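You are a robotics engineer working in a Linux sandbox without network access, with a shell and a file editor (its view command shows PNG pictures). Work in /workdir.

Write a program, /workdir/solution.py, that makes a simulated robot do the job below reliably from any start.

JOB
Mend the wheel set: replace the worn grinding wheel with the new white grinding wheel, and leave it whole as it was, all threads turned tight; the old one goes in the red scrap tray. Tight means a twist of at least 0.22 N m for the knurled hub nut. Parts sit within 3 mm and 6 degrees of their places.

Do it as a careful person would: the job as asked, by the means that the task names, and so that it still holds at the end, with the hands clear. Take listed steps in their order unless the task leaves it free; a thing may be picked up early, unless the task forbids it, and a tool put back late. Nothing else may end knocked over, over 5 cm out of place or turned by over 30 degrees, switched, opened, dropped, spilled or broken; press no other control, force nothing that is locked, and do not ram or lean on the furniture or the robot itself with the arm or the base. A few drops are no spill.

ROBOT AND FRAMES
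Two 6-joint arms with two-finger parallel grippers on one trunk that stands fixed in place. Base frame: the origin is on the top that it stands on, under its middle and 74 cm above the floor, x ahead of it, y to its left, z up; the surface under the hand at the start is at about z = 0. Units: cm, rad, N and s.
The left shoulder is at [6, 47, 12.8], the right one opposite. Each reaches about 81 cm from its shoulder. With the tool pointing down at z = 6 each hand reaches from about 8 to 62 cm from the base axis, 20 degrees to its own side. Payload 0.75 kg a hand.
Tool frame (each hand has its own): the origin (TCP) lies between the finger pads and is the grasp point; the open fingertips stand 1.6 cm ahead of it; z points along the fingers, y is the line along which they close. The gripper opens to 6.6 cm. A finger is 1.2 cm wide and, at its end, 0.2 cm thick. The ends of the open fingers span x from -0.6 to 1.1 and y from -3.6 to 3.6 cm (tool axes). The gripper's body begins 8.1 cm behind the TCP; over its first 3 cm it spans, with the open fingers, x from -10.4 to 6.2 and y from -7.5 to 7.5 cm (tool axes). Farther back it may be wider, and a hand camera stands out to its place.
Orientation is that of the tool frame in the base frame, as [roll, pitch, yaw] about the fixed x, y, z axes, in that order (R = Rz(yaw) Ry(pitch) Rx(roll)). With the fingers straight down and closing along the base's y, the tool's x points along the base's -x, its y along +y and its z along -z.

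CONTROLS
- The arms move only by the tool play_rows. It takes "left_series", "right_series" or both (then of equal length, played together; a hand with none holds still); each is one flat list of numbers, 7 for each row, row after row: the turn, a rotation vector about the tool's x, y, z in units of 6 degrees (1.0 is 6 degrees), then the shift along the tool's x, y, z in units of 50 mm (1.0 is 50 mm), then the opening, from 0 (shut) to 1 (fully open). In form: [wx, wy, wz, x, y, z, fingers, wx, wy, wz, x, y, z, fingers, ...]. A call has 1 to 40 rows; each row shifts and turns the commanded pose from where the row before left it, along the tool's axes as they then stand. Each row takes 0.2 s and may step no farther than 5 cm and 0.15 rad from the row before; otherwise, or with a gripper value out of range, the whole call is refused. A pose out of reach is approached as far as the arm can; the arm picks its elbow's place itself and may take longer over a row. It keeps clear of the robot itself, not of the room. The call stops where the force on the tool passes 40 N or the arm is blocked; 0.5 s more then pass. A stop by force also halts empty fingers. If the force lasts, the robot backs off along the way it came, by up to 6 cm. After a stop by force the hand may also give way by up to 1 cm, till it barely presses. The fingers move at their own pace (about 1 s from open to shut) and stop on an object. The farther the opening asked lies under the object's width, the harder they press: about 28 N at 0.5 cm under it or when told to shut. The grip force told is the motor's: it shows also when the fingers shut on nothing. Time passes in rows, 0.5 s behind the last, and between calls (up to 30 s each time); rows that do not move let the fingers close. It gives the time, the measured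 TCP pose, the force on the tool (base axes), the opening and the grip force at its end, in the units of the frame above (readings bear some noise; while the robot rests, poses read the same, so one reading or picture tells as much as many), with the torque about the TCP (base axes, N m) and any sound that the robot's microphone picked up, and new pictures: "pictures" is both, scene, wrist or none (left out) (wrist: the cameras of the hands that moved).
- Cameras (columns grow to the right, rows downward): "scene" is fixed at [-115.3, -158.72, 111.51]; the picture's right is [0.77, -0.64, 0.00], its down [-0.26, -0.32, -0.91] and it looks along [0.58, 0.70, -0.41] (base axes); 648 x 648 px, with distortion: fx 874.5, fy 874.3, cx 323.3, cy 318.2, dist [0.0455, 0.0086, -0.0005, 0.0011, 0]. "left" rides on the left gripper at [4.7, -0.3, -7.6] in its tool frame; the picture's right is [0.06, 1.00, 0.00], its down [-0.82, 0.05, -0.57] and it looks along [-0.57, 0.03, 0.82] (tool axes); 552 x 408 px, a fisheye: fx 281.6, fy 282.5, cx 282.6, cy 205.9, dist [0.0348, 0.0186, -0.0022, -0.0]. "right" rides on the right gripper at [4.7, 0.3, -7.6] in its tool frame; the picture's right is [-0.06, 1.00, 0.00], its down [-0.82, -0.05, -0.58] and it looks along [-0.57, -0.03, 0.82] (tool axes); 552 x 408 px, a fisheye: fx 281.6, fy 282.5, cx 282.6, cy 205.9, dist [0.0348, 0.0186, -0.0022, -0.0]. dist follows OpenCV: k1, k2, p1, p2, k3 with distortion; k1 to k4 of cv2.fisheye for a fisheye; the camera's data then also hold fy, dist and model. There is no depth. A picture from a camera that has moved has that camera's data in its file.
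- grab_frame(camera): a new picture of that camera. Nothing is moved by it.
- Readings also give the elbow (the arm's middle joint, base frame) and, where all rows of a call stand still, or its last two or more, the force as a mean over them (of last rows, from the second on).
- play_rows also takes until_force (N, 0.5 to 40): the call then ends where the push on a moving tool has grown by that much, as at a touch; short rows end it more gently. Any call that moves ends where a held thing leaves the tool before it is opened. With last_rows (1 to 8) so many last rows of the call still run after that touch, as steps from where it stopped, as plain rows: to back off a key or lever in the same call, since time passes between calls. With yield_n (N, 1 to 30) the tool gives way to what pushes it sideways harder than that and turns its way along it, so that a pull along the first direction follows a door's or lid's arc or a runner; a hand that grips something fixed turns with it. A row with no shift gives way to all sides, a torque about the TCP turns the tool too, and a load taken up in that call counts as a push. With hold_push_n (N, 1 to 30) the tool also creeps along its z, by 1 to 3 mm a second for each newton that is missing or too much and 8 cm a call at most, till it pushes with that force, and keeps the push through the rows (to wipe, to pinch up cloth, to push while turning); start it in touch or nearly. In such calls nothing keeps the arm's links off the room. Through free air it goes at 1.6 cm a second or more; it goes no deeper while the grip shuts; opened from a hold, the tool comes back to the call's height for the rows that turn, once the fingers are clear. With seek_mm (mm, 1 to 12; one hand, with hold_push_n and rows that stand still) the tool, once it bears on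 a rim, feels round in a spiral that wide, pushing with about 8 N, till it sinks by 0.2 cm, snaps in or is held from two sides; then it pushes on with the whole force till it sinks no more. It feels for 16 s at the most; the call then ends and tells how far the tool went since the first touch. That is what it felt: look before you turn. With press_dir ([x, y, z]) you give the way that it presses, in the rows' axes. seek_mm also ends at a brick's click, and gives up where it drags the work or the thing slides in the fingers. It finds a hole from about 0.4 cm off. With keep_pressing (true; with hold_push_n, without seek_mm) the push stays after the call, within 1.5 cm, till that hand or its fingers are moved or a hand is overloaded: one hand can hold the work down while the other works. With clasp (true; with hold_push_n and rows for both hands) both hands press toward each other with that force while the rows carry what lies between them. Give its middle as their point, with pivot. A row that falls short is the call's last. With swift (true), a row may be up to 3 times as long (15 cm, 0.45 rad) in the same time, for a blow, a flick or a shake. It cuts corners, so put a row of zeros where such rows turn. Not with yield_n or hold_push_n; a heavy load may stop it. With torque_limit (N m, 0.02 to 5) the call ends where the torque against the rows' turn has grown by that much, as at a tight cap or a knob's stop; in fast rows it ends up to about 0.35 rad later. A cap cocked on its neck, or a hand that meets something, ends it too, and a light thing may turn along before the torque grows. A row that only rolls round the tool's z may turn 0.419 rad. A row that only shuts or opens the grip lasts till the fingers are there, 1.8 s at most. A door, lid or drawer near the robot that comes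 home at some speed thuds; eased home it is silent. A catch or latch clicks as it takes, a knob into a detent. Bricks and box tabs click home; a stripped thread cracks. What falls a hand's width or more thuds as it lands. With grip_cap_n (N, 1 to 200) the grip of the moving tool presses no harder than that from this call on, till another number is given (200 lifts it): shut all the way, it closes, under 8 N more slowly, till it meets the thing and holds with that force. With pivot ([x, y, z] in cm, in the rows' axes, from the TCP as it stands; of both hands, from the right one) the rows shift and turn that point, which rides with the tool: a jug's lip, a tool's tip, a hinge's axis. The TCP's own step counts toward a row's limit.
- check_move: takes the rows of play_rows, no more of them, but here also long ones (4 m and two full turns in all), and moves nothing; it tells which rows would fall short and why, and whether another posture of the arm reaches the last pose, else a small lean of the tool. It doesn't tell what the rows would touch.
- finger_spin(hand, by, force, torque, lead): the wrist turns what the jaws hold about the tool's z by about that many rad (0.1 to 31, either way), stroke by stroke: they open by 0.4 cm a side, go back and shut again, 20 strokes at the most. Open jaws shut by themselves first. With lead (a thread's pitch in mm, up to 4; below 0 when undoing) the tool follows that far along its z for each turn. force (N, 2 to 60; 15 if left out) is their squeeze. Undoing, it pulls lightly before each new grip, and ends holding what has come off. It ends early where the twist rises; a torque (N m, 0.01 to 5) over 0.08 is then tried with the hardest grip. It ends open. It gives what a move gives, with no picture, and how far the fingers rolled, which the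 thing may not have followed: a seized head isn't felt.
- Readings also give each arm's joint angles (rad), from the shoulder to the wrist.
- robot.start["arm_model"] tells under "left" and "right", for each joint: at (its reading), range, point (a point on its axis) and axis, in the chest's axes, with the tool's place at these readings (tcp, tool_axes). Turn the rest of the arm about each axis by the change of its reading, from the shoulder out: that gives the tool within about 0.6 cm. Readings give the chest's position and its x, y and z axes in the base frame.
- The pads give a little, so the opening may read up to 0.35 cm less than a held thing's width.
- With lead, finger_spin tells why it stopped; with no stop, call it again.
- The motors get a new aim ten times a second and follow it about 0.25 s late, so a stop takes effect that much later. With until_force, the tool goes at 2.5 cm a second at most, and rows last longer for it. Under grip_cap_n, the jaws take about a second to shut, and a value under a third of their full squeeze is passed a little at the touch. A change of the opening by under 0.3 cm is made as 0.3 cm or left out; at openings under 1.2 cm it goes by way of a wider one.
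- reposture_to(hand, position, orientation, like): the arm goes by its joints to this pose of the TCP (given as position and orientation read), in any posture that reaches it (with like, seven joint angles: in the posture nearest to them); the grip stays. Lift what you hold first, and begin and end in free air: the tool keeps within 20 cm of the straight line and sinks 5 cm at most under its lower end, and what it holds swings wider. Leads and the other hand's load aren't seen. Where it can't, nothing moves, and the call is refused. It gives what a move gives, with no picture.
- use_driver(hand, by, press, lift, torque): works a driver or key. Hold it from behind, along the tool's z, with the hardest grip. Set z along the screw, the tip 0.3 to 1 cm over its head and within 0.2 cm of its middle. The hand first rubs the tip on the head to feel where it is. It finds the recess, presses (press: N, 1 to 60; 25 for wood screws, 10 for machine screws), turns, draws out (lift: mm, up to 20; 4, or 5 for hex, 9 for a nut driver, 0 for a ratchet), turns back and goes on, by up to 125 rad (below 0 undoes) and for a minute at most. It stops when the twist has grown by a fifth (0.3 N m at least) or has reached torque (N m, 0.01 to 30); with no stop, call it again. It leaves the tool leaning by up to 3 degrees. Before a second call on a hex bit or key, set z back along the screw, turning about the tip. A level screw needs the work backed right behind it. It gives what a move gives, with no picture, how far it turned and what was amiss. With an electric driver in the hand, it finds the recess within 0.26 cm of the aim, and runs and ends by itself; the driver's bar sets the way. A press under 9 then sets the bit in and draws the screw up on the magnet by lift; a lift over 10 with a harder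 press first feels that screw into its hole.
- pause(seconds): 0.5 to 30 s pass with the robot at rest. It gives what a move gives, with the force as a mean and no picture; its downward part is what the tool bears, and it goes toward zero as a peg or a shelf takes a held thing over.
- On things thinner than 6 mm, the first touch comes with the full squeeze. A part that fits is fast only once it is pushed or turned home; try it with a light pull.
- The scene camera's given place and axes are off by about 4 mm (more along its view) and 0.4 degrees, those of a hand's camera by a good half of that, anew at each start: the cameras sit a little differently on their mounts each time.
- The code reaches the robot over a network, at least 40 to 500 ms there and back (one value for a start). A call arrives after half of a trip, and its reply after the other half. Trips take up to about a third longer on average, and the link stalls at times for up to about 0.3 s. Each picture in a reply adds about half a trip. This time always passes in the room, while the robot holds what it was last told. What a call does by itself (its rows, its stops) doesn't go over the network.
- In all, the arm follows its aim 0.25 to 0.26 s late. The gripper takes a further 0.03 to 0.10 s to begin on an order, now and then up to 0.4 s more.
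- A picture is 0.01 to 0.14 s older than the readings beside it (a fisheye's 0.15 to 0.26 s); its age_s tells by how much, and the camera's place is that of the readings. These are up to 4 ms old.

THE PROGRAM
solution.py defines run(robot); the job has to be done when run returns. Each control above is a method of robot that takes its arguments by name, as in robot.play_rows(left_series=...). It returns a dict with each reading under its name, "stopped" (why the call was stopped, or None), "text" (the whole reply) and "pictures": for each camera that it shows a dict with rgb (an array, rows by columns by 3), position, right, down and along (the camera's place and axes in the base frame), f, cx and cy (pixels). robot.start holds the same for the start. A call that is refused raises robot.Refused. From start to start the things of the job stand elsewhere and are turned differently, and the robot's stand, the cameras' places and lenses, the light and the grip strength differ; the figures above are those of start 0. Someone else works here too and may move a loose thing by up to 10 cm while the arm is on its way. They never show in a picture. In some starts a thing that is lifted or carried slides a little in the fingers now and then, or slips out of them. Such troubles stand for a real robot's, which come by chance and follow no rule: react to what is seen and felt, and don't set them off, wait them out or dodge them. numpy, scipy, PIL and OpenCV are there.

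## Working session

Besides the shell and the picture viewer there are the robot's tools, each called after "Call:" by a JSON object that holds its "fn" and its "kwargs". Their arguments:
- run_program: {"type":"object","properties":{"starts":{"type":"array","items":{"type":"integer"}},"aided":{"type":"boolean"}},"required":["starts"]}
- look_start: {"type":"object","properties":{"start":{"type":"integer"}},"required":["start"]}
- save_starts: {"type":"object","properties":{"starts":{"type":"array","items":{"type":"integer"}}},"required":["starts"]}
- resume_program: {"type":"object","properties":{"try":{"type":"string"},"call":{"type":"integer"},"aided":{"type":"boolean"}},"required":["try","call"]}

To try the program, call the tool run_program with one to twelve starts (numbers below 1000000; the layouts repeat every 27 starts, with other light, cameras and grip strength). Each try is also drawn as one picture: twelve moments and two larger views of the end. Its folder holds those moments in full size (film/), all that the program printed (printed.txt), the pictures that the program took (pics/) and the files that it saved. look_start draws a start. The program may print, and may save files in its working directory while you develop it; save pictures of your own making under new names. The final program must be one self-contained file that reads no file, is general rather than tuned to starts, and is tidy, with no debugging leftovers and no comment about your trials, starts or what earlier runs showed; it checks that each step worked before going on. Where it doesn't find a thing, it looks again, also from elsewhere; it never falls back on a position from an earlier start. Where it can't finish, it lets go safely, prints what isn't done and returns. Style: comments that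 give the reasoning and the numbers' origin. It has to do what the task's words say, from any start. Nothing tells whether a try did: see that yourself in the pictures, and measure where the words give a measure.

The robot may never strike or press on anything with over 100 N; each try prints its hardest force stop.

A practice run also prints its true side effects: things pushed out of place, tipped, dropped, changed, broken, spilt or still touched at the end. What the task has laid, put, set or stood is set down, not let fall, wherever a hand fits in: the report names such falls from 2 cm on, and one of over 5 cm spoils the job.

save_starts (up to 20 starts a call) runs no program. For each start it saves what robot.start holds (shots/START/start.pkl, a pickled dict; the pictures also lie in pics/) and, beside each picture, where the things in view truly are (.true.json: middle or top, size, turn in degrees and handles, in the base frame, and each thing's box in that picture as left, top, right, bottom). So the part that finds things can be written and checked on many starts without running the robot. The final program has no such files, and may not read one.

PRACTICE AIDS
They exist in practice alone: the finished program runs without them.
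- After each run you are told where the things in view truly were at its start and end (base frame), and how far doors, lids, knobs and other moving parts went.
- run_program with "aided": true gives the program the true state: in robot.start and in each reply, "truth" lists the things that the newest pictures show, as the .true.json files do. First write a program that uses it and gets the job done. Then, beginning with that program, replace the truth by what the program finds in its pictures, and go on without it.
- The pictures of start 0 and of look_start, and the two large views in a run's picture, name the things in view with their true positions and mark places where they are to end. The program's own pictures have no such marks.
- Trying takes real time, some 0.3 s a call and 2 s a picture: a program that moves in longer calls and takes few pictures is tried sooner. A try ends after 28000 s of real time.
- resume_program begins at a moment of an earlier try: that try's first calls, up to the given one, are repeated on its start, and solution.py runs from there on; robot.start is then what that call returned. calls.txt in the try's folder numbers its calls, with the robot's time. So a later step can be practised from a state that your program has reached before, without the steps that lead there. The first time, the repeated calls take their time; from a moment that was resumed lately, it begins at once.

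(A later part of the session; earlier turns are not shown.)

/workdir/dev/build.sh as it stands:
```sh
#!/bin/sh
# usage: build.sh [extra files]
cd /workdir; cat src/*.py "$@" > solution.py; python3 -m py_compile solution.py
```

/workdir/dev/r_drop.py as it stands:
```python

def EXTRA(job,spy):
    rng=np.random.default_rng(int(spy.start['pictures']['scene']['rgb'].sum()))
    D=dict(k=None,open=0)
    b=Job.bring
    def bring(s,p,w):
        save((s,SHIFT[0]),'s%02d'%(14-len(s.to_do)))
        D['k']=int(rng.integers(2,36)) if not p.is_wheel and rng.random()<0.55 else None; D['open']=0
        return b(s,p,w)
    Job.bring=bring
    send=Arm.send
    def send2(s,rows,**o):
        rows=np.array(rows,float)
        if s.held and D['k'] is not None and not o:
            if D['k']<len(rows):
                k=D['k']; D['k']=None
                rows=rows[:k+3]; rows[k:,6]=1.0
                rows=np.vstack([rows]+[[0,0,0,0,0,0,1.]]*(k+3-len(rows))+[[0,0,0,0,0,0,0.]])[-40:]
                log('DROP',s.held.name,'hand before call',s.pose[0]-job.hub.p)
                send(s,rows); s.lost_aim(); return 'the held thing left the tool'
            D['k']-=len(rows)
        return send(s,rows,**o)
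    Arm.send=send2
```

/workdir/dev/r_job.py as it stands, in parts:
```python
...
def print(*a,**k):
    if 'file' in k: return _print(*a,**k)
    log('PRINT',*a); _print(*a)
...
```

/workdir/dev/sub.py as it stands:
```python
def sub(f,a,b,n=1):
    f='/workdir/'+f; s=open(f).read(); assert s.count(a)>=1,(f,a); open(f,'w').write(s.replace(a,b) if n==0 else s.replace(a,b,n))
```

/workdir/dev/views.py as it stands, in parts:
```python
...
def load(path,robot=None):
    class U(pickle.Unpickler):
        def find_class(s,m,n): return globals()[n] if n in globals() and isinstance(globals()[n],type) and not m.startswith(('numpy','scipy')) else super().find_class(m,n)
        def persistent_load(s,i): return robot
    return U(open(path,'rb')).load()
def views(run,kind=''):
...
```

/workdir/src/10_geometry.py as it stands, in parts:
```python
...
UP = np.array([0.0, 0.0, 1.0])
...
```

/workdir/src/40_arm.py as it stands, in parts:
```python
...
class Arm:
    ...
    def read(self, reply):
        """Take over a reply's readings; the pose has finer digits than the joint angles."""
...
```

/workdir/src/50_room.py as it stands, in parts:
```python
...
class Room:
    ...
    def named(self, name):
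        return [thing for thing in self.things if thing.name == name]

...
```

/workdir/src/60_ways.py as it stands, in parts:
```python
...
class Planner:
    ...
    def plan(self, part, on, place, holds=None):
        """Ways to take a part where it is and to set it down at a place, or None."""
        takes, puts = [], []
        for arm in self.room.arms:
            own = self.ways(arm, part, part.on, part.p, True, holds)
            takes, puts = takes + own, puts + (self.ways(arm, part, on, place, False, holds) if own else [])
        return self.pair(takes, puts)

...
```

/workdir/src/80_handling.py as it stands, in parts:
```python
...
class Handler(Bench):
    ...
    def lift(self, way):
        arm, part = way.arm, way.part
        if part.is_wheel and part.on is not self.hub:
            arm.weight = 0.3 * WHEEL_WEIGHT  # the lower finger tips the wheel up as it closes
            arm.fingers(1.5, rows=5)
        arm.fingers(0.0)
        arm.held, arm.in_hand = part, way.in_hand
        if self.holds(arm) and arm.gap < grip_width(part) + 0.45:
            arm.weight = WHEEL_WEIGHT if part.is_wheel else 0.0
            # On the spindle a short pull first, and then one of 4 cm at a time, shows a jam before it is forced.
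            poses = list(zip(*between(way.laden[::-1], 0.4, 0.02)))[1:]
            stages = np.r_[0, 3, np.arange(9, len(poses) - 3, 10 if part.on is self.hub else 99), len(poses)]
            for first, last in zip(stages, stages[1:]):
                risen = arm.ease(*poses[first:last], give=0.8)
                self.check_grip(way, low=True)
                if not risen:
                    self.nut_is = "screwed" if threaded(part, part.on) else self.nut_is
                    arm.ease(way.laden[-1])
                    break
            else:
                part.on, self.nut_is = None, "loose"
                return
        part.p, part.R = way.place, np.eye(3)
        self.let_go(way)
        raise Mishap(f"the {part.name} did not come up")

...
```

```bash
cd /workdir; python3 - <<'E'
exec(open('dev/sub.py').read())
H='src/80_handling.py'
sub(H,'''                part.on, self.nut_is = None, "loose"
                return''','''                part.on, self.nut_is = None, "loose" if part.name == "nut" else self.nut_is
                return''')
E
cat > dev/t_flip.py <<'E'
exec(open('/workdir/dev/views.py').read())
seen=set()
for f in sorted(glob.glob('/workdir/runs/04[3-6]*/s13.pkl')+glob.glob('/workdir/runs/038*/s13.pkl')):
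    k=int(f.split('start')[1].split('/')[0])%27
    if k in seen: continue
    seen.add(k)
    (job,_),_=load(f); nut,=job.room.named('nut'); nut.on=job.hub; nut.p=job.hub.p+15.15*UP; job.nut_is='upside down'; job.planner.failed=[]
    t=time.time(); w=job.plan(nut,'hub')
    print(k,job.hub.p,w and [(x.arm.side,round(np.degrees(x.bearing)),round(x.hold,1),round(x.clearance,1),x.q[-1]) for x in w],round(time.time()-t,1))
E
export OMP_NUM_THREADS=1 OPENBLAS_NUM_THREADS=1; timeout 500 python3 dev/t_flip.py
```

```text
22 [12.42  2.57  0.  ] [('right', 345, 1.6, np.float64(0.7), array([ 1.03,  0.73,  1.26,  1.41,  1.88, -1.98])), ('right', 90, 1.6, np.float64(2.3), array([1.35, 0.13, 2.3 , 2.81, 0.93, 0.21]))] 0.5
24 [12.23  2.65  0.  ] [('left', 15, 1.6, np.float64(0.7), array([ 0.96,  0.58,  1.53,  1.42,  1.89, -2.14])), ('left', 255, 1.6, np.float64(2.5), array([1.11, 0.07, 2.39, 2.33, 1.11, 0.49]))] 0.8
4 [13.24  2.29  0.  ] [('right', 345, 1.6, np.float64(0.7), array([ 1.  ,  0.72,  1.26,  1.49,  1.86, -2.08])), ('right', 105, 1.6, np.float64(2.5), array([1.15, 0.18, 2.21, 2.35, 1.03, 0.45]))] 0.6
5 [17.74  7.46  0.  ] [('right', 345, 1.6, np.float64(0.7), array([ 0.96,  1.04,  0.65,  1.59,  1.91, -1.8 ])), ('right', 90, 1.6, np.float64(2.3), array([1.19, 0.28, 2.07, 2.72, 0.85, 0.23]))] 0.4
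6 [17.79  7.29  0.  ] [('right', 345, 1.6, np.float64(0.7), array([ 0.98,  1.04,  0.66,  1.55,  1.89, -1.63])), ('right', 90, 1.6, np.float64(2.5), array([1.22, 0.28, 2.06, 2.69, 0.83, 0.41]))] 0.3
7 [18.09  7.52 -0.  ] [('right', 345, 1.6, np.float64(0.7), array([ 1.  ,  1.05,  0.63,  1.51,  1.88, -1.71])), ('right', 90, 1.6, np.float64(2.5), array([1.24, 0.28, 2.05, 2.65, 0.83, 0.32]))] 0.3
8 [18.09  7.54  0.  ] [('right', 345, 1.6, np.float64(0.7), array([ 0.98,  1.03,  0.66,  1.55,  1.89, -1.66])), ('right', 90, 1.6, np.float64(2.3), array([1.22, 0.28, 2.06, 2.69, 0.83, 0.38]))] 0.3
9 [18.64  2.43  0.  ] [('right', 345, 1.6, np.float64(0.7), array([ 0.95,  0.85,  1.02,  1.41,  1.95, -1.78])), ('right', 90, 1.6, np.float64(2.5), array([1.17, 0.17, 2.23, 2.56, 0.93, 0.47]))] 0.4
10 [12.53  2.26  0.  ] [('left', 15, 1.6, np.float64(0.7), array([ 0.98,  0.59,  1.52,  1.37,  1.81, -2.13])), ('left', 255, 1.6, np.float64(2.5), array([1.13, 0.07, 2.38, 2.27, 1.02, 0.49]))] 1.0
11 [17.9   7.68  0.  ] [('right', 345, 1.6, np.float64(0.7), array([ 1.  ,  1.05,  0.63,  1.5 ,  1.91, -1.76])), ('right', 90, 1.6, np.float64(2.5), array([1.23, 0.28, 2.05, 2.64, 0.85, 0.26]))] 0.4
12 [17.19  7.61  0.  ] [('right', 345, 1.6, np.float64(0.7), array([ 1.02,  1.04,  0.64,  1.46,  1.86, -1.69])), ('right', 90, 1.6, np.float64(2.5), array([1.27, 0.28, 2.05, 2.61, 0.8 , 0.34]))] 0.4
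13 [13.26  2.29  0.  ] [('right', 345, 1.6, np.float64(0.7), array([ 1.  ,  0.71,  1.27,  1.5 ,  1.84, -1.98])), ('right', 105, 1.6, np.float64(2.5), array([1.15, 0.17, 2.22, 2.37, 1.01, 0.56]))] 0.7
1 [12.    2.62  0.  ] [('left', 30, 1.6, np.float64(0.7), array([ 0.95,  0.43,  1.79,  1.52,  1.66, -2.25])), ('left', 270, 1.6, np.float64(2.1), array([ 1.31, -0.01,  2.48,  2.82,  0.95,  0.18]))] 0.8
20 [18.13  7.74  0.  ] [('right', 345, 1.6, np.float64(0.7), array([ 0.98,  1.06,  0.63,  1.52,  1.92, -1.68])), ('right', 90, 1.6, np.float64(2.5), array([1.22, 0.29, 2.06, 2.66, 0.85, 0.33]))] 0.4
21 [11.96  2.48  0.  ] [('right', 330, 1.6, np.float64(0.7), array([ 1.01,  0.55,  1.59,  1.57,  1.63, -2.18])), ('right', 90, 1.6, np.float64(1.6), array([1.35, 0.11, 2.3 , 2.87, 0.89, 0.15]))] 1.0
23 [13.    2.78  0.  ] [('right', 345, 1.6, np.float64(0.7), array([ 1.07,  0.73,  1.25,  1.35,  1.8 , -1.96])), ('right', 90, 1.6, np.float64(2.3), array([1.38, 0.14, 2.29, 2.73, 0.85, 0.23]))] 0.5
25 [11.93  2.6   0.  ] [('right', 345, 1.6, np.float64(0.7), array([ 1.02,  0.7 ,  1.3 ,  1.47,  1.82, -2.02])), ('right', 105, 1.6, np.float64(2.5), array([1.19, 0.17, 2.23, 2.38, 0.98, 0.49]))] 0.7
26 [13.52  2.44  0.  ] [('left', 270, -1.6, np.float64(2.5), array([1.28, 0.  , 2.47, 2.72, 0.95, 0.25])), ('left', 30, -1.6, np.float64(0.7), array([ 0.94,  0.45,  1.76,  1.46,  1.68, -2.19]))] 0.8
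0 [18.38 -2.51  0.  ] [('left', 270, -1.6, np.float64(2.5), array([1.16, 0.18, 2.22, 2.56, 0.95, 0.44])), ('left', 30, -1.6, np.float64(0.7), array([ 0.91,  0.66,  1.38,  1.47,  1.74, -1.96]))] 0.5
2 [18.34  7.34  0.  ] [('right', 345, 1.6, np.float64(0.7), array([ 0.98,  1.05,  0.63,  1.54,  1.9 , -1.69])), ('right', 90, 1.6, np.float64(2.5), array([1.22, 0.27, 2.06, 2.65, 0.84, 0.35]))] 0.4
3 [12.05  2.36  0.  ] [('right', 270, 1.6, np.float64(0.7), array([ 1.35,  0.11,  2.31, -0.28, -0.86,  0.16])), ('right', 135, 1.6, np.float64(2.5), array([ 1.02,  0.4 ,  1.85, -1.41, -1.38, -2.29]))] 0.9
17 [11.82  2.48  0.  ] [('left', 30, 1.6, np.float64(0.7), array([ 0.95,  0.42,  1.82,  1.55,  1.61, -2.22])), ('left', 255, 1.6, np.float64(2.5), array([1.13, 0.05, 2.41, 2.36, 1.03, 0.5 ]))] 1.0
19 [12.2   2.44  0.  ] [('right', 135, -1.6, np.float64(2.5), array([1.04, 0.39, 1.86, 1.71, 1.36, 0.89])), ('right', 0, -1.6, np.float64(0.7), array([ 1.08,  0.9 ,  0.92,  1.43,  2.03, -1.84]))] 0.8
```

```bash
cd /workdir; cat > dev/r_flip.py <<'E'

RESUME='/workdir/runs/046_start168/s13.pkl'
def EXTRA(job,spy):
    job.nut_is='loose'
E
sh dev/build.sh dev/dbg.py dev/r_job.py dev/r_flip.py; sed -n '580,585p' runs/046_start168/calls.txt
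```

```text
580 869.2 s play_rows
581 870.6 s play_rows
582 871.5 s play_rows
583 871.6 s grab_frame
584 873.1 s reposture_to
585 874.1 s reposture_to
```

Call:
{"fn": "resume_program", "kwargs": {"try": "046_start168", "call": 583, "aided": true}}

```text
start 168: the program ran to its end; ended at 1174 s after 203 calls; force stops 1, the hardest at 40 N; side effects: none; picture: runs/047_start168/film.png
truly, at the start (base frame, cm): white grinding wheel middle [0.8, 21.0, 4.1], turned -90.0 degrees; green wheel spacer middle [18.0, 7.5, 9.5], turned -90.0 degrees; pink grinding wheel middle [18.0, 7.5, 11.4], turned -90.0 degrees; steel flange middle [18.0, 7.5, 12.8], turned -90.0 degrees; brass thrust collar middle [18.0, 7.5, 14.4], turned -90.0 degrees; knurled hub nut middle [18.0, 7.5, 16.2], turned -90.0 degrees; worn grinding wheel middle [18.0, 7.5, 7.6], turned -90.0 degrees; scrap top [19.8, -19.7, 0.4], turned -66.0 degrees; wheel rest middle [33.0, 23.5, 2.3], turned -90.0 degrees; wheel rest middle [19.0, 38.5, 2.3], turned -90.0 degrees; leaflet middle [54.8, 10.8, 13.3], turned -91.0 degrees; safety goggles middle [58.0, -36.5, 3.7], turned -110.0 degrees; red scrap tray middle [19.8, -19.7, 1.5], turned -66.0 degrees
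truly, at the end (base frame, cm): white grinding wheel middle [18.0, 7.6, 7.6], turned -23.0 degrees; green wheel spacer middle [18.0, 7.5, 9.5], turned -104.0 degrees; pink grinding wheel middle [18.0, 7.5, 11.4], turned -89.0 degrees; steel flange middle [18.0, 7.5, 12.8], turned -106.0 degrees; brass thrust collar middle [18.0, 7.5, 14.4], turned -147.0 degrees; knurled hub nut middle [18.0, 7.5, 16.2], turned -154.0 degrees; worn grinding wheel middle [18.9, -19.9, 1.1], turned -150.0 degrees; scrap top [19.8, -19.7, 0.4], turned -66.0 degrees; wheel rest middle [19.0, 38.5, 2.3], turned -90.0 degrees; wheel rest middle [33.0, 23.5, 2.3], turned -90.0 degrees; safety goggles middle [58.0, -36.5, 3.7], turned -110.0 degrees; red scrap tray middle [19.8, -19.7, 1.5], turned -66.0 degrees; work gloves middle [58.3, 50.3, 1.3], turned -78.0 degrees
The nut went down by 8.2 turns and took a twist of 0.00 N m.
Trying again, since the nut did not run down its thread and tighten.
The nut went down by 4.1 turns and took a twist of 0.70 N m.
```

```bash
cd /workdir; grep -v "search\|check_move\|  roll" runs/047_start168/log.txt | sed 's/slack.*//; s/  */ /g' | cut -c1-220 | head -70; ls runs/047_start168
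```

```text
#583 0s PICK nut left bearing 150 roll 0 clear 0.9 [ 1.02 0.45 1.42 -0.05 1.25 0.53]
#584 0s TRUTH wheel rest [33. 23.5 2.3] -> [ 0.7 21. 2.3] 0
#584 0s TRUTH wheel rest [ 0.7 21. 2.3] -> [19. 38.5 2.3] 0
#588 875s refind True nut [31.53 7.34 0. ] err [ 0.02 -0.07 0. ] tilt 0.0/180 true [31.8, 7.6, 1.0]
#591 878s ease left True z 2.73 lag [ 0. -0.08 0.06] gap 6.61 
#592 880s ease left True z 1.95 lag [-0.01 -0.08 0.05] gap 6.61 
#594 881s TRUTH knurled hub nut [31.8 7.6 1. ] -> [31.7 7.7 1.8] 179
#594 882s ease left True z 2.70 lag [-0.09 0. -0.35] gap 4.87 true [13.7 0.2 1.8] tilt 179
#595 882s TRUTH knurled hub nut [31.7 7.7 1.8] -> [31.6 7.7 4. ] 179
#595 884s ease left True z 4.85 lag [-0.15 0.06 -0.49] gap 4.87 true [13.6 0.2 4. ] tilt 179
#596 886s ease left True z 7.95 lag [-0.03 0.05 -0.45] gap 4.87 true [13.8 0.2 7.1] tilt 179
#600 890s grip [0.1 0.02 1.71] [ -0. -0. -57.3] nut [17.83 7.39 18.27] err [0.02 0.08 0.17] tilt 0.4/179 true [18.1, 7.5, 19.1] 
#600 890s LOWER nut [17.71 7.31 15.75] bearing 120 clear 2.1 [ 1.31 0.19 1.42 -0.05 1.52 0.3 ]
#603 897s wriggle 0.3 True z 17.49 lag [ 0.03 -0.06 -0.17] gap 4.87 true [ 0. -0.1 16.6] tilt 179
#604 898s ease left True z 17.00 lag [-0.01 -0.04 -0.26] gap 4.87 true [ 0. -0.1 16.1] tilt 180
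#663 1002s PRINT The nut went down by 8.2 turns and took a twist of 0.00 N m.
#663 1002s SCREWED False
#665 1004s PRINT Trying again, since the nut did not run down its thread and tighten.
#666 1004s LOCATE nut [17.71 7.31 15.15] err [0. 0.1 0.05] tilt 0.0/180 true [18.0, 7.4, 16.1]
#673 1012s refind True tray [ 19.31 -19.97 -0. ] err [-0.21 -0.07 -0. ] tilt 0.0/0 true [19.8, -19.7, 1.5]
#673 1012s fits 0.15 2 hub nut [17.2 8.17 16.65] err [-0.51 0.96 1.55] tilt 0.0/180 true [18.0, 7.4, 16.1]
#673 1012s fits 0.17 2 hub nut [17.63 7.39 15.75] err [-0.08 0.18 0.65] tilt 0.0/180 true [18.0, 7.4, 16.1]
#673 1012s fits 0.34 2 hub nut [17.69 7.25 15.15] err [-0.02 0.04 0.05] tilt 0.0/180 true [18.0, 7.4, 16.1]
#673 1012s fits 0.09 2 pink wheel nut [15.3 9.07 14.44] err [-1.42 1.75 -1.66] tilt 90.0/180 true [18.0, 7.4, 16.1]
#673 1012s LOCATED nut [17.69 7.25 15.15] err [-0.02 0.04 0.05] tilt 0.0/180 true [18.0, 7.4, 16.1] hub
#673 1012s PICK nut right bearing 255 roll 90 clear 0.8 [ 1.38 0.26 2.09 0.13 -0.78 0. ]
#680 1024s ease right True z 16.86 lag [-0.04 -0.04 0.04] gap 6.61 
#681 1026s ease right True z 16.21 lag [-0.11 0.04 0.16] gap 6.61 
#686 1031s ease right True z 16.57 lag [ 0.03 -0. -0.55] gap 4.93 true [ 0. -0.1 16.6] tilt 179
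#687 1033s ease right True z 18.83 lag [ 0.05 -0.11 -0.42] gap 4.93 true [ 0. -0.2 18.8] tilt 180
#691 1040s grip [-1.05 -0.01 1.15] [57.3 -0. -0. ] nut [17.54 7.3 18.07] err [-0.07 0.09 0.07] tilt 0.2/0 true [17.9, 7.4, 19.0] 
#691 1040s LOWER nut [17.71 7.31 15.75] bearing 135 clear 2.5 [ 0.97 0.6 1.5 -1.45 -1.41 -2.03]
#696 1049s wriggle 0.3 True z 16.93 lag [-0.04 0.02 -0.07] gap 4.93 true [ 0. 0. 16.9] tilt 2
#697 1050s ease right True z 16.84 lag [-0.03 0.06 0.24] gap 4.93 true [ 0. 0. 16.8] tilt 0
#701 1054s refind True nut [17.76 7.29 15.75] err [ 0.05 -0.01 -0.05] tilt 0.0/0 true [18.0, 7.5, 16.8]
#701 1054s PICK nut left bearing 30 roll 0 clear 2.1 [ 1.31 0.19 1.42 -0.05 1.52 -1.27]
#711 1067s ease left True z 18.62 lag [-0.04 -0.05 0.2 ] gap 6.61 
#712 1068s ease left True z 17.84 lag [-0.04 -0.04 0.19] gap 6.61 
#717 1074s ease left True z 18.72 lag [ 0.05 0.09 -0.04] gap 4.93 true [ 0. 0. 17.8] tilt 0
#718 1075s ease left True z 20.06 lag [ 0.05 0.12 -0.19] gap 4.93 true [ 0. 0.1 19.1] tilt 0
#722 1078s grip [-0.07 -0.04 1.83] [ -0. -0. -57.3] nut [17.74 7.37 18.44] err [0.03 0.06 0.14] tilt 0.2/0 true [18.0, 7.5, 19.3] 
#722 1078s LOWER nut [17.71 7.31 15.75] bearing 30 clear 2.1 [ 1.31 0.19 1.42 -0.05 1.52 -1.27]
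#725 1085s play_rows stopped in row 20 (left hand): the force on the tool passed its limit at 40 N (the readings are from after the stop); the commanded pose is now the measured one ['stops so far: 1, the hardest at 40 N
#725 1085s wriggle 0.3 False z 17.88 lag [0. 0. 0.] gap 4.93 true [ 0. 0. 16.9] tilt 0
#726 1086s play_rows ['stops so far: 1, the hardest at 40 N']
#727 1090s play_rows ['stops so far: 1, the hardest at 40 N']
#727 1090s nudge [-0.02 -0.06 0.74]
#728 1091s play_rows ['stops so far: 1, the hardest at 40 N']
#728 1091s wriggle 0.5 False z 18.39 lag [-0.07 0.04 0.61] gap 4.93 true [-0.1 0. 17.4] tilt 1
#729 1093s play_rows ['stops so far: 1, the hardest at 40 N']
#729 1093s ease left True z 20.86 lag [-0.1 -0.01 0.68] gap 4.93 true [-0.1 -0.1 19.9] tilt 1
#730 1094s play_rows ['stops so far: 1, the hardest at 40 N']
#731 1095s play_rows ['stops so far: 1, the hardest at 40 N']
#732 1095s grip [-0.05 -0.01 1.82] [ -0. -0. -57.3] nut [17.69 7.23 19.06] err [0.07 0.03 0.16] tilt 0.9/1 true [17.9, 7.4, 19.9] 
#733 1096s play_rows ['stops so far: 1, the hardest at 40 N']
#734 1098s play_rows ['stops so far: 1, the hardest at 40 N']
#735 1098s play_rows ['stops so far: 1, the hardest at 40 N']
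#736 1099s play_rows ['stops so far: 1, the hardest at 40 N']
#737 1101s play_rows ['stops so far: 1, the hardest at 40 N']
#738 1105s play_rows ['stops so far: 1, the hardest at 40 N']
#738 1105s wriggle 0.3 True z 17.74 lag [-0. -0. -0.03] gap 4.93 true [ 0. 0. 16.8] tilt 0
#739 1106s play_rows ['stops so far: 1, the hardest at 40 N']
#739 1106s ease left True z 17.72 lag [-0.01 0.01 0.35] gap 4.93 true [ 0. 0. 16.8] tilt 0
#740 1107s play_rows ['stops so far: 1, the hardest at 40 N']
#741 1109s play_rows ['stops so far: 1, the hardest at 40 N']
#742 1110s play_rows ['stops so far: 1, the hardest at 40 N']
#743 1111s play_rows ['stops so far: 1, the hardest at 40 N']
#744 1112s play_rows ['stops so far: 1, the hardest at 40 N']
#745 1113s play_rows ['stops so far: 1, the hardest at 40 N']
#746 1114s play_rows ['stops so far: 1, the hardest at 40 N']
calls.txt
film
film.png
log.txt
pics
printed.txt
rec.pkl
solution.py
v01.pkl
v01_refindnut.jpg
v02.pkl
v02_gripnut.jpg
v03.pkl
v03_refindtray.jpg
v04.pkl
v04_refindtray.jpg
v05.pkl
v05_gripnut.jpg
v06.pkl
v06_refindnut.jpg
v07.pkl
v07_gripnut.jpg
v08.pkl
v08_gripnut.jpg
v09.pkl
v09_refindnut.jpg
```

```bash
cd /workdir; for d in runs/03[6-9]* runs/04*; do [ -f $d/log.txt ] && awk -v d=$d '/LOWER|PICK/{cur=$3" "$4" "$5} /force on the tool passed/{print d, cur, $1, $6,$7}' $d/log.txt; done | cut -c1-120; echo; for d in runs/03[6-9]* runs/04*; do [ -f $d/log.txt ] && awk -v d=$d '/LOWER|PICK/{cur=$3" "$4} /wriggle/{print cur, $4,$5}' $d/log.txt; done | sort | uniq -c
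```

```text
runs/037_start103 PICK nut left #490 row 3
runs/037_start103 PICK nut left #508 row 3
runs/037_start103 PICK nut left #545 row 4
runs/037_start103 PICK nut left #586 row 2
runs/044_start156 PICK spacer left #227 row 9
runs/044_start157 LOWER nut [-5.63 #112 row 2
runs/044_start157 PICK spacer right #236 row 1
runs/044_start157 LOWER nut [20.37 #649 row 2
runs/045_start145 PICK nut left #503 row 7
runs/045_start145 PICK nut left #516 row 8
runs/045_start145 PICK nut left #529 row 9
runs/045_start159 PICK nut right #124 row 7
runs/045_start159 PICK nut right #153 row 15
runs/045_start160 PICK nut left #144 row 9
runs/045_start160 PICK nut left #159 row 7
runs/045_start163 PICK nut right #147 row 7
runs/045_start163 PICK spacer left #277 row 10
runs/045_start164 PICK spacer left #246 row 1
runs/045_start165 PICK nut right #601 row 7
runs/045_start166 PICK nut left #153 row 14
runs/045_start166 PICK nut left #165 row 15
runs/045_start166 PICK nut left #172 row 15
runs/045_start166 PICK nut left #179 row 7
runs/046_start172 PICK worn wheel #293 row 10
runs/047_start168 LOWER nut [17.71 #725 row 20

      1 LOWER collar 0.3 False
    152 LOWER collar 0.3 True
      1 LOWER flange 0.3 False
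    157 LOWER flange 0.3 True
      1 LOWER flange 0.5 True
      3 LOWER nut 0.3 False
    100 LOWER nut 0.3 True
      3 LOWER nut 0.5 False
    158 LOWER pink 0.3 True
    153 LOWER spacer 0.3 True
      5 LOWER white 0.3 False
    155 LOWER white 0.3 True
      5 LOWER white 0.5 True
```

```bash
cd /workdir; sh dev/build.sh dev/dbg.py dev/r_job.py dev/r_drop.py; awk 'length>120' src/*.py
```

```text
(no output)
```

Call:
{"fn": "run_program", "kwargs": {"starts": [174,175,176,177,178,179,180,181,182,183,184,185], "aided": true}}

```text
start 174: the program ran to its end; ended at 879 s after 572 calls; force stops 0; side effects: none; picture: runs/048_start174/film.png
truly, at the start (base frame, cm): white grinding wheel middle [8.1, 19.1, 4.1], turned -57.0 degrees; pink grinding wheel middle [18.0, 7.5, 11.4], turned -90.0 degrees; steel flange middle [18.0, 7.5, 12.8], turned -90.0 degrees; brass thrust collar middle [18.0, 7.5, 14.4], turned -90.0 degrees; knurled hub nut middle [18.0, 7.5, 16.2], turned -90.0 degrees; worn grinding wheel middle [18.0, 7.5, 7.6], turned -90.0 degrees; scrap top [24.1, -20.8, 0.4], turned -59.0 degrees; wheel rest middle [33.0, 23.5, 2.3], turned -90.0 degrees; wheel rest middle [19.0, 38.5, 2.3], turned -90.0 degrees; wheel rest middle [8.1, 19.1, 2.3], turned -82.0 degrees; safety goggles middle [58.0, -36.5, 3.7], turned -110.0 degrees; red scrap tray middle [24.1, -20.8, 1.5], turned -59.0 degrees; leaflet middle [55.4, 1.8, 13.3], turned -85.0 degrees
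truly, at the end (base frame, cm): white grinding wheel middle [18.0, 7.5, 7.6], turned -12.0 degrees; pink grinding wheel middle [18.0, 7.5, 11.4], turned -90.0 degrees; steel flange middle [18.0, 7.5, 12.8], turned -179.0 degrees; brass thrust collar middle [18.0, 7.5, 14.4], turned -77.0 degrees; knurled hub nut middle [18.0, 7.5, 16.2], turned 42.0 degrees; worn grinding wheel middle [24.5, -22.4, 1.1], turned -52.0 degrees; scrap top [24.1, -20.8, 0.4], turned -59.0 degrees; wheel rest middle [19.0, 38.5, 2.3], turned -90.0 degrees; wheel rest middle [33.0, 23.5, 2.3], turned -90.0 degrees; red scrap tray middle [24.1, -20.8, 1.5], turned -59.0 degrees; safety goggles middle [58.0, -36.5, 3.7], turned -110.0 degrees; work gloves middle [58.3, 50.3, 1.3], turned -78.0 degrees
Trying again, since the collar is not in the fingers.
Trying again, since the flange is not in the fingers.
Trying again, since the collar did not come up.
Trying again, since the collar is not in the fingers.
Trying again, since the nut is not in the fingers.
The nut went down by 4.2 turns and took a twist of 0.69 N m.

start 175: the program ran to its end; ended at 800 s after 497 calls; force stops 0; side effects: none; picture: runs/048_start175/film.png
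truly, at the start (base frame, cm): white grinding wheel middle [0.6, 21.0, 4.1], turned -82.0 degrees; green wheel spacer middle [13.0, 2.5, 9.5], turned -90.0 degrees; pink grinding wheel middle [13.0, 2.5, 11.4], turned -90.0 degrees; steel flange middle [13.0, 2.5, 12.8], turned -90.0 degrees; brass thrust collar middle [13.0, 2.5, 14.4], turned -90.0 degrees; knurled hub nut middle [13.0, 2.5, 16.2], turned -90.0 degrees; worn grinding wheel middle [13.0, 2.5, 7.6], turned -90.0 degrees; scrap top [11.6, -24.2, 0.4], turned -80.0 degrees; wheel rest middle [28.0, 18.5, 2.3], turned -90.0 degrees; leaflet middle [50.3, 5.5, 13.3], turned -83.0 degrees; safety goggles middle [53.0, -41.5, 3.7], turned -110.0 degrees; wheel rest middle [14.0, 33.5, 2.3], turned -90.0 degrees; wheel rest middle [0.6, 21.0, 2.3], turned -107.0 degrees; red scrap tray middle [11.6, -24.2, 1.5], turned -80.0 degrees
truly, at the end (base frame, cm): white grinding wheel middle [13.0, 2.5, 7.6], turned -85.0 degrees; green wheel spacer middle [13.0, 2.5, 9.5], turned -121.0 degrees; pink grinding wheel middle [13.0, 2.5, 11.4], turned -52.0 degrees; steel flange middle [13.0, 2.5, 12.8], turned -64.0 degrees; brass thrust collar middle [13.0, 2.5, 14.4], turned -89.0 degrees; knurled hub nut middle [13.0, 2.5, 16.2], turned 59.0 degrees; worn grinding wheel middle [11.9, -25.8, 1.1], turned -106.0 degrees; scrap top [11.7, -24.2, 0.4], turned -80.0 degrees; wheel rest middle [14.0, 33.5, 2.3], turned -90.0 degrees; safety goggles middle [53.0, -41.5, 3.7], turned -110.0 degrees; work gloves middle [53.3, 45.3, 1.3], turned -78.0 degrees; wheel rest middle [28.0, 18.6, 2.3], turned -90.0 degrees; red scrap tray middle [11.7, -24.2, 1.5], turned -80.0 degrees
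Trying again, since the flange is not in the fingers.
Trying again, since the spacer is not in the fingers.
The nut went down by 4.1 turns and took a twist of 0.63 N m.

start 176: the program ran to its end; ended at 876 s after 578 calls; force stops 0; side effects: none; picture: runs/048_start176/film.png
truly, at the start (base frame, cm): white grinding wheel middle [1.9, 27.2, 4.1], turned -56.0 degrees; pink grinding wheel middle [18.0, 7.5, 11.4], turned -90.0 degrees; steel flange middle [18.0, 7.5, 12.8], turned -90.0 degrees; brass thrust collar middle [18.0, 7.5, 14.4], turned -90.0 degrees; knurled hub nut middle [18.0, 7.5, 16.2], turned -90.0 degrees; worn grinding wheel middle [18.0, 7.5, 7.6], turned -90.0 degrees; scrap top [20.8, -27.3, 0.4], turned -106.0 degrees; wheel rest middle [33.0, 23.5, 2.3], turned -90.0 degrees; leaflet middle [50.5, 8.5, 13.3], turned -87.0 degrees; wheel rest middle [19.0, 38.5, 2.3], turned -90.0 degrees; red scrap tray middle [20.8, -27.3, 1.5], turned -106.0 degrees; safety goggles middle [58.0, -36.5, 3.7], turned -110.0 degrees; wheel rest middle [1.9, 27.2, 2.3], turned -81.0 degrees
truly, at the end (base frame, cm): white grinding wheel middle [18.0, 7.6, 7.6], turned 22.0 degrees; pink grinding wheel middle [18.0, 7.5, 11.4], turned -61.0 degrees; steel flange middle [18.0, 7.5, 12.8], turned -120.0 degrees; brass thrust collar middle [18.0, 7.5, 14.4], turned -93.0 degrees; knurled hub nut middle [18.0, 7.5, 16.2], turned 38.0 degrees; worn grinding wheel middle [20.8, -26.7, 1.1], turned -92.0 degrees; scrap top [20.8, -27.3, 0.4], turned -106.0 degrees; wheel rest middle [19.0, 38.5, 2.3], turned -90.0 degrees; red scrap tray middle [20.8, -27.3, 1.5], turned -106.0 degrees; wheel rest middle [33.0, 23.5,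 2.3], turned -90.0 degrees; safety goggles middle [58.0, -36.5, 3.7], turned -110.0 degrees; work gloves middle [58.3, 50.3, 1.3], turned -78.0 degrees; wheel rest middle [1.9, 27.2, 2.3], turned -81.0 degrees
Trying again, since the nut is not in the fingers.
Trying again, since the collar is not in the fingers.
Trying again, since the spacer did not come up.
Trying again, since the spacer is not in the fingers.
Trying again, since the spacer is not in the fingers.
The nut went down by 4.1 turns and took a twist of 0.71 N m.

start 177: the program ran to its end; ended at 1083 s after 696 calls; force stops 0; side effects: none; picture: runs/048_start177/film.png
truly, at the start (base frame, cm): white grinding wheel middle [0.6, 17.6, 4.1], turned -98.0 degrees; green wheel spacer middle [13.0, 2.5, 9.5], turned -90.0 degrees; pink grinding wheel middle [13.0, 2.5, 11.4], turned -90.0 degrees; steel flange middle [13.0, 2.5, 12.8], turned -90.0 degrees; brass thrust collar middle [13.0, 2.5, 14.4], turned -90.0 degrees; knurled hub nut middle [13.0, 2.5, 16.2], turned -90.0 degrees; worn grinding wheel middle [13.0, 2.5, 7.6], turned -90.0 degrees; scrap top [4.9, -22.1, 0.4], turned -53.0 degrees; wheel rest middle [28.0, 18.5, 2.3], turned -90.0 degrees; leaflet middle [48.7, 0.6, 13.3], turned -101.0 degrees; safety goggles middle [53.0, -41.5, 3.7], turned -110.0 degrees; wheel rest middle [14.0, 33.5, 2.3], turned -90.0 degrees; wheel rest middle [0.6, 17.6, 2.3], turned -123.0 degrees
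truly, at the end (base frame, cm): white grinding wheel middle [13.0, 2.5, 7.6], turned -41.0 degrees; green wheel spacer middle [13.0, 2.5, 9.5], turned -120.0 degrees; pink grinding wheel middle [13.0, 2.5, 11.4], turned -91.0 degrees; steel flange middle [13.0, 2.5, 12.8], turned 102.0 degrees; brass thrust collar middle [13.0, 2.5, 14.4], turned -47.0 degrees; knurled hub nut middle [13.0, 2.5, 16.2], turned 45.0 degrees; worn grinding wheel middle [4.1, -21.6, 1.1], turned -62.0 degrees; scrap top [4.9, -22.1, 0.4], turned -53.0 degrees; wheel rest middle [14.0, 33.5, 2.3], turned -90.0 degrees; safety goggles middle [53.0, -41.5, 3.7], turned -110.0 degrees; work gloves middle [53.3, 45.3, 1.3], turned -78.0 degrees; wheel rest middle [28.1, 18.4, 2.3], turned -87.0 degrees
Trying again, since the nut is not in the fingers.
Trying again, since the nut is not in the fingers.
Trying again, since the collar is not in the fingers.
Trying again, since the flange is not in the fingers.
Trying again, since the spacer is not in the fingers.
Trying again, since the flange is not in the fingers.
Trying again, since the collar is not in the fingers.
The nut went down by 4.2 turns and took a twist of 0.55 N m.
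Trying again, since the rest is not in the fingers.

start 178: the program ran to its end; ended at 904 s after 508 calls; force stops 0; side effects: none; picture: runs/048_start178/film.png
truly, at the start (base frame, cm): white grinding wheel middle [15.1, 23.3, 4.1], turned -70.0 degrees; green wheel spacer middle [18.0, 7.5, 9.5], turned -90.0 degrees; pink grinding wheel middle [18.0, 7.5, 11.4], turned -90.0 degrees; steel flange middle [18.0, 7.5, 12.8], turned -90.0 degrees; brass thrust collar middle [18.0, 7.5, 14.4], turned -90.0 degrees; knurled hub nut middle [18.0, 7.5, 16.2], turned -90.0 degrees; worn grinding wheel middle [18.0, 7.5, 7.6], turned -90.0 degrees; scrap top [22.9, -28.3, 0.4], turned -92.0 degrees; wheel rest middle [33.0, 23.5, 2.3], turned -90.0 degrees; wheel rest middle [15.1, 23.3, 2.3], turned -95.0 degrees; leaflet middle [52.8, 3.1, 13.3], turned -94.0 degrees; red scrap tray middle [22.9, -28.3, 1.5], turned -92.0 degrees; wheel rest middle [19.0, 38.5, 2.3], turned -90.0 degrees; safety goggles middle [58.0, -36.5, 3.7], turned -110.0 degrees
truly, at the end (base frame, cm): white grinding wheel middle [18.0, 7.5, 7.6], turned -87.0 degrees; green wheel spacer middle [18.0, 7.5, 9.5], turned -89.0 degrees; pink grinding wheel middle [18.0, 7.5, 11.4], turned -143.0 degrees; steel flange middle [18.0, 7.5, 12.8], turned -90.0 degrees; brass thrust collar middle [18.0, 7.5, 14.4], turned -90.0 degrees; knurled hub nut middle [18.0, 7.5, 16.2], turned 59.0 degrees; worn grinding wheel middle [22.9, -29.8, 1.1], turned -99.0 degrees; scrap top [22.9, -28.3, 0.4], turned -92.0 degrees; wheel rest middle [19.0, 38.5, 2.3], turned -90.0 degrees; red scrap tray middle [22.9, -28.3, 1.5], turned -92.0 degrees; wheel rest middle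 [33.0, 23.5, 2.3], turned -90.0 degrees; wheel rest middle [15.1, 23.3, 2.3], turned -95.0 degrees; safety goggles middle [58.0, -36.5, 3.7], turned -110.0 degrees; work gloves middle [58.3, 50.3, 1.3], turned -78.0 degrees
Trying again, since the spacer is not in the fingers.
Trying again, since the spacer is not in the fingers.
Trying again, since the collar is not in the fingers.
The nut went down by 4.1 turns and took a twist of 0.62 N m.

start 179: the program ran to its end; ended at 826 s after 529 calls; force stops 0; side effects: none; picture: runs/048_start179/film.png
truly, at the start (base frame, cm): white grinding wheel middle [27.4, -10.2, 4.1], turned 138.0 degrees; pink grinding wheel middle [12.0, 2.5, 11.4], turned 90.0 degrees; steel flange middle [12.0, 2.5, 12.8], turned 90.0 degrees; brass thrust collar middle [12.0, 2.5, 14.4], turned 90.0 degrees; knurled hub nut middle [12.0, 2.5, 16.2], turned 90.0 degrees; worn grinding wheel middle [12.0, 2.5, 7.6], turned 90.0 degrees; scrap top [22.4, 22.4, 0.4], turned 99.0 degrees; red scrap tray middle [22.4, 22.4, 1.5], turned 99.0 degrees; wheel rest middle [11.0, -28.5, 2.3], turned 90.0 degrees; wheel rest middle [27.4, -10.2, 2.3], turned 113.0 degrees
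truly, at the end (base frame, cm): white grinding wheel middle [12.0, 2.5, 7.6], turned 169.0 degrees; pink grinding wheel middle [12.0, 2.5, 11.4], turned 0.0 degrees; steel flange middle [12.0, 2.5, 12.8], turned 33.0 degrees; brass thrust collar middle [12.0, 2.5, 14.4], turned -30.0 degrees; knurled hub nut middle [12.0, 2.5, 16.2], turned -87.0 degrees; worn grinding wheel middle [23.5, 22.7, 1.1], turned 166.0 degrees; scrap top [22.4, 22.4, 0.4], turned 99.0 degrees; wheel rest middle [11.0, -28.5, 2.3], turned 90.0 degrees; red scrap tray middle [22.4, 22.4, 1.5], turned 99.0 degrees
Trying again, since the flange is not in the fingers.
Trying again, since the spacer is not in the fingers.
Trying again, since the flange is not in the fingers.
Trying again, since the right hand met something.
Trying again, since the collar is not in the fingers.
The nut went down by 4.1 turns and took a twist of 0.64 N m.

start 180: the program ran to its end; ended at 1116 s after 572 calls; force stops 0; side effects: none; picture: runs/048_start180/film.png
truly, at the start (base frame, cm): white grinding wheel middle [6.7, 17.1, 4.1], turned -63.0 degrees; pink grinding wheel middle [13.0, 2.5, 11.4], turned -90.0 degrees; steel flange middle [13.0, 2.5, 12.8], turned -90.0 degrees; brass thrust collar middle [13.0, 2.5, 14.4], turned -90.0 degrees; knurled hub nut middle [13.0, 2.5, 16.2], turned -90.0 degrees; worn grinding wheel middle [13.0, 2.5, 7.6], turned -90.0 degrees; scrap top [22.0, -23.9, 0.4], turned -96.0 degrees; wheel rest middle [28.0, 18.5, 2.3], turned -90.0 degrees; leaflet middle [50.3, -4.4, 13.3], turned -98.0 degrees; red scrap tray middle [22.0, -23.9, 1.5], turned -96.0 degrees; wheel rest middle [6.7, 17.1, 2.3], turned -88.0 degrees; wheel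 rest middle [14.0, 33.5, 2.3], turned -90.0 degrees
truly, at the end (base frame, cm): white grinding wheel middle [13.0, 2.5, 7.6], turned -79.0 degrees; pink grinding wheel middle [13.0, 2.5, 11.4], turned -104.0 degrees; steel flange middle [13.0, 2.5, 12.8], turned -59.0 degrees; brass thrust collar middle [13.0, 2.5, 14.4], turned 180.0 degrees; knurled hub nut middle [13.0, 2.5, 16.2], turned 89.0 degrees; worn grinding wheel middle [21.1, -23.9, 1.1], turned -164.0 degrees; scrap top [22.0, -23.9, 0.4], turned -96.0 degrees; wheel rest middle [14.0, 33.5, 2.3], turned -90.0 degrees; safety goggles middle [53.0, -41.5, 3.7], turned -110.0 degrees; red scrap tray middle [22.0, -23.9, 1.5], turned -96.0 degrees; work gloves middle [53.2, 45.3, 1.3], turned -78.0 degrees; wheel rest middle [28.0, 18.5, 2.3], turned -90.0 degrees
Trying again, since the nut is not in the fingers.
Trying again, since the spacer is not in the fingers.
Trying again, since the fingers did not get round the spacer.
Trying again, since the collar is not in the fingers.
The nut went down by 4.1 turns and took a twist of 0.57 N m.

start 181: the program ran to its end; ended at 1151 s after 581 calls; force stops 0; side effects: none; picture: runs/048_start181/film.png
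truly, at the start (base frame, cm): white grinding wheel middle [15.7, -15.6, 4.1], turned 99.0 degrees; pink grinding wheel middle [12.0, 2.5, 11.4], turned 90.0 degrees; steel flange middle [12.0, 2.5, 12.8], turned 90.0 degrees; brass thrust collar middle [12.0, 2.5, 14.4], turned 90.0 degrees; knurled hub nut middle [12.0, 2.5, 16.2], turned 90.0 degrees; worn grinding wheel middle [12.0, 2.5, 7.6], turned 90.0 degrees; scrap top [8.4, 23.1, 0.4], turned 103.0 degrees; red scrap tray middle [8.4, 23.1, 1.5], turned 103.0 degrees; wheel rest middle [11.0, -28.5, 2.3], turned 90.0 degrees
truly, at the end (base frame, cm): white grinding wheel middle [12.0, 2.5, 7.6], turned 97.0 degrees; pink grinding wheel middle [12.0, 2.5, 11.4], turned 106.0 degrees; steel flange middle [12.0, 2.5, 12.8], turned 74.0 degrees; brass thrust collar middle [12.0, 2.5, 14.4], turned 53.0 degrees; knurled hub nut middle [12.0, 2.5, 16.2], turned -156.0 degrees; worn grinding wheel middle [7.7, 22.9, 1.1], turned 84.0 degrees; scrap top [8.4, 23.2, 0.4], turned 103.0 degrees; wheel rest middle [11.0, -28.5, 2.3], turned 90.0 degrees; red scrap tray middle [8.4, 23.2, 1.5], turned 103.0 degrees
Trying again, since the flange is not in the fingers.
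Trying again, since the spacer is not in the fingers.
Trying again, since the collar is not in the fingers.
Trying again, since the nut is not in the fingers.
The nut went down by 4.1 turns and took a twist of 0.59 N m.

start 182: the program ran to its end; ended at 986 s after 575 calls; force stops 0; side effects: none; picture: runs/048_start182/film.png
truly, at the start (base frame, cm): white grinding wheel middle [1.0, 15.4, 4.1], turned -96.0 degrees; green wheel spacer middle [18.0, 7.5, 9.5], turned -90.0 degrees; pink grinding wheel middle [18.0, 7.5, 11.4], turned -90.0 degrees; steel flange middle [18.0, 7.5, 12.8], turned -90.0 degrees; brass thrust collar middle [18.0, 7.5, 14.4], turned -90.0 degrees; knurled hub nut middle [18.0, 7.5, 16.2], turned -90.0 degrees; worn grinding wheel middle [18.0, 7.5, 7.6], turned -90.0 degrees; scrap top [14.3, -18.8, 0.4], turned -78.0 degrees; wheel rest middle [33.0, 23.5, 2.3], turned -90.0 degrees; wheel rest middle [19.0, 38.5, 2.3], turned -90.0 degrees; red scrap tray middle [14.3, -18.8, 1.5], turned -78.0 degrees; leaflet middle [53.4, 7.9, 13.3], turned -80.0 degrees; wheel rest middle [1.0, 15.4, 2.3], turned -121.0 degrees
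truly, at the end (base frame, cm): white grinding wheel middle [18.0, 7.5, 7.6], turned -64.0 degrees; green wheel spacer middle [18.0, 7.5, 9.5], turned -134.0 degrees; pink grinding wheel middle [18.0, 7.5, 11.4], turned -90.0 degrees; steel flange middle [18.0, 7.5, 12.8], turned -178.0 degrees; brass thrust collar middle [18.0, 7.5, 14.4], turned -95.0 degrees; knurled hub nut middle [18.0, 7.5, 16.2], turned 58.0 degrees; worn grinding wheel middle [13.3, -18.4, 1.1], turned -89.0 degrees; scrap top [14.3, -18.8, 0.4], turned -78.0 degrees; wheel rest middle [19.0, 38.5, 2.3], turned -90.0 degrees; wheel rest middle [33.0, 23.5, 2.3], turned -90.0 degrees; safety goggles middle [58.0, -36.5, 3.7], turned -110.0 degrees; red scrap tray middle [14.3, -18.8, 1.5], turned -78.0 degrees
Trying again, since the collar is not in the fingers.
Trying again, since the spacer is not in the fingers.
Trying again, since the flange is not in the fingers.
Trying again, since the flange did not come up.
Trying again, since the collar is not in the fingers.
The nut went down by 4.1 turns and took a twist of 0.51 N m.

start 183: the program ran to its end; ended at 1324 s after 713 calls; force stops 0; side effects: none; picture: runs/048_start183/film.png
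truly, at the start (base frame, cm): white grinding wheel middle [20.5, -8.9, 4.1], turned 135.0 degrees; green wheel spacer middle [12.0, 2.5, 9.5], turned 90.0 degrees; pink grinding wheel middle [12.0, 2.5, 11.4], turned 90.0 degrees; steel flange middle [12.0, 2.5, 12.8], turned 90.0 degrees; brass thrust collar middle [12.0, 2.5, 14.4], turned 90.0 degrees; knurled hub nut middle [12.0, 2.5, 16.2], turned 90.0 degrees; worn grinding wheel middle [12.0, 2.5, 7.6], turned 90.0 degrees; scrap top [19.8, 26.2, 0.4], turned 104.0 degrees; red scrap tray middle [19.8, 26.2, 1.5], turned 104.0 degrees; wheel rest middle [11.0, -28.5, 2.3], turned 90.0 degrees
truly, at the end (base frame, cm): white grinding wheel middle [12.0, 2.5, 7.6], turned 94.0 degrees; green wheel spacer middle [12.0, 2.5, 9.5], turned 74.0 degrees; pink grinding wheel middle [12.0, 2.5, 11.4], turned 81.0 degrees; steel flange middle [12.0, 2.5, 12.8], turned -6.0 degrees; brass thrust collar middle [12.0, 2.5, 14.4], turned 73.0 degrees; knurled hub nut middle [12.0, 2.5, 16.2], turned -135.0 degrees; worn grinding wheel middle [21.3, 26.6, 1.1], turned 151.0 degrees; scrap top [19.8, 26.2, 0.4], turned 104.0 degrees; red scrap tray middle [19.8, 26.2, 1.5], turned 104.0 degrees; wheel rest middle [11.0, -28.5, 2.3], turned 90.0 degrees
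Trying again, since the collar is not in the fingers.
Trying again, since the flange is not in the fingers.
Trying again, since the flange is not in the fingers.
Trying again, since the spacer is not in the fingers.
Trying again, since the spacer is not in the fingers.
Trying again, since the collar is not in the fingers.
Trying again, since the nut is not in the fingers.
The nut went down by 4.1 turns and took a twist of 0.64 N m.

start 184: the program ran to its end; ended at 245 s after 143 calls; force stops 0; side effects: none; picture: runs/048_start184/film.png
truly, at the start (base frame, cm): white grinding wheel middle [27.1, -7.1, 4.1], turned 120.0 degrees; pink grinding wheel middle [12.0, 2.5, 11.4], turned 90.0 degrees; steel flange middle [12.0, 2.5, 12.8], turned 90.0 degrees; brass thrust collar middle [12.0, 2.5, 14.4], turned 90.0 degrees; knurled hub nut middle [12.0, 2.5, 16.2], turned 90.0 degrees; worn grinding wheel middle [12.0, 2.5, 7.6], turned 90.0 degrees; scrap top [11.2, 23.1, 0.4], turned 83.0 degrees; red scrap tray middle [11.2, 23.1, 1.5], turned 83.0 degrees; wheel rest middle [11.0, -28.5, 2.3], turned 90.0 degrees
truly, at the end (base frame, cm): white grinding wheel middle [27.1, -7.1, 4.1], turned 120.0 degrees; pink grinding wheel middle [12.0, 2.5, 11.4], turned 90.0 degrees; steel flange middle [12.0, 2.5, 12.8], turned 90.0 degrees; brass thrust collar middle [12.0, 2.5, 14.4], turned 90.0 degrees; knurled hub nut middle [13.9, -4.1, 2.0], turned 32.0 degrees; worn grinding wheel middle [12.0, 2.5, 7.6], turned 90.0 degrees; scrap top [11.2, 23.1, 0.4], turned 83.0 degrees; wheel rest middle [11.0, -28.5, 2.3], turned 90.0 degrees; red scrap tray middle [11.2, 23.1, 1.5], turned 83.0 degrees
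Trying again, since the nut is not in the fingers.

start 185: the program ran to its end; ended at 1117 s after 714 calls; force stops 0; side effects: wh flange was dropped, not set down; wh nut was dropped, not set down; wh spacer was dropped, not set down; picture: runs/048_start185/film.png
truly, at the start (base frame, cm): white grinding wheel middle [10.7, 18.3, 4.1], turned -55.0 degrees; pink grinding wheel middle [13.0, 2.5, 11.4], turned -90.0 degrees; steel flange middle [13.0, 2.5, 12.8], turned -90.0 degrees; brass thrust collar middle [13.0, 2.5, 14.4], turned -90.0 degrees; knurled hub nut middle [13.0, 2.5, 16.2], turned -90.0 degrees; worn grinding wheel middle [13.0, 2.5, 7.6], turned -90.0 degrees; scrap top [14.2, -22.1, 0.4], turned -116.0 degrees; wheel rest middle [28.0, 18.5, 2.3], turned -90.0 degrees; leaflet middle [48.4, -6.5, 13.3], turned -83.0 degrees; wheel rest middle [10.7, 18.3, 2.3], turned -80.0 degrees; red scrap tray middle [14.2, -22.1, 1.5], turned -116.0 degrees; wheel rest middle [14.0, 33.5, 2.3], turned -90.0 degrees
truly, at the end (base frame, cm): white grinding wheel middle [13.0, 2.5, 7.6], turned -65.0 degrees; pink grinding wheel middle [13.0, 2.5, 11.4], turned -127.0 degrees; steel flange middle [13.0, 2.5, 12.8], turned -62.0 degrees; brass thrust collar middle [13.0, 2.5, 14.4], turned -178.0 degrees; knurled hub nut middle [13.0, 2.5, 16.2], turned -29.0 degrees; worn grinding wheel middle [14.8, -22.7, 1.1], turned -82.0 degrees; scrap top [14.2, -22.1, 0.4], turned -116.0 degrees; wheel rest middle [14.0, 33.5, 2.3], turned -90.0 degrees; safety goggles middle [53.0, -41.5, 3.7], turned -110.0 degrees; work gloves middle [53.3, 45.3, 1.3], turned -78.0 degrees; wheel rest middle [28.0, 18.5, 2.3], turned -90.0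 degrees; red scrap tray middle [14.2, -22.1, 1.5], turned -116.0 degrees
Trying again, since the nut is not in the fingers.
Trying again, since the left arm cannot reach a pose.
Trying again, since the spacer is not in the fingers.
Trying again, since the spacer is not in the fingers.
Trying again, since the flange is not in the fingers.
The nut went down by 8.2 turns and took a twist of 0.00 N m.
Trying again, since the nut did not run down its thread and tighten.
The nut went down by 4.2 turns and took a twist of 0.83 N m.
```

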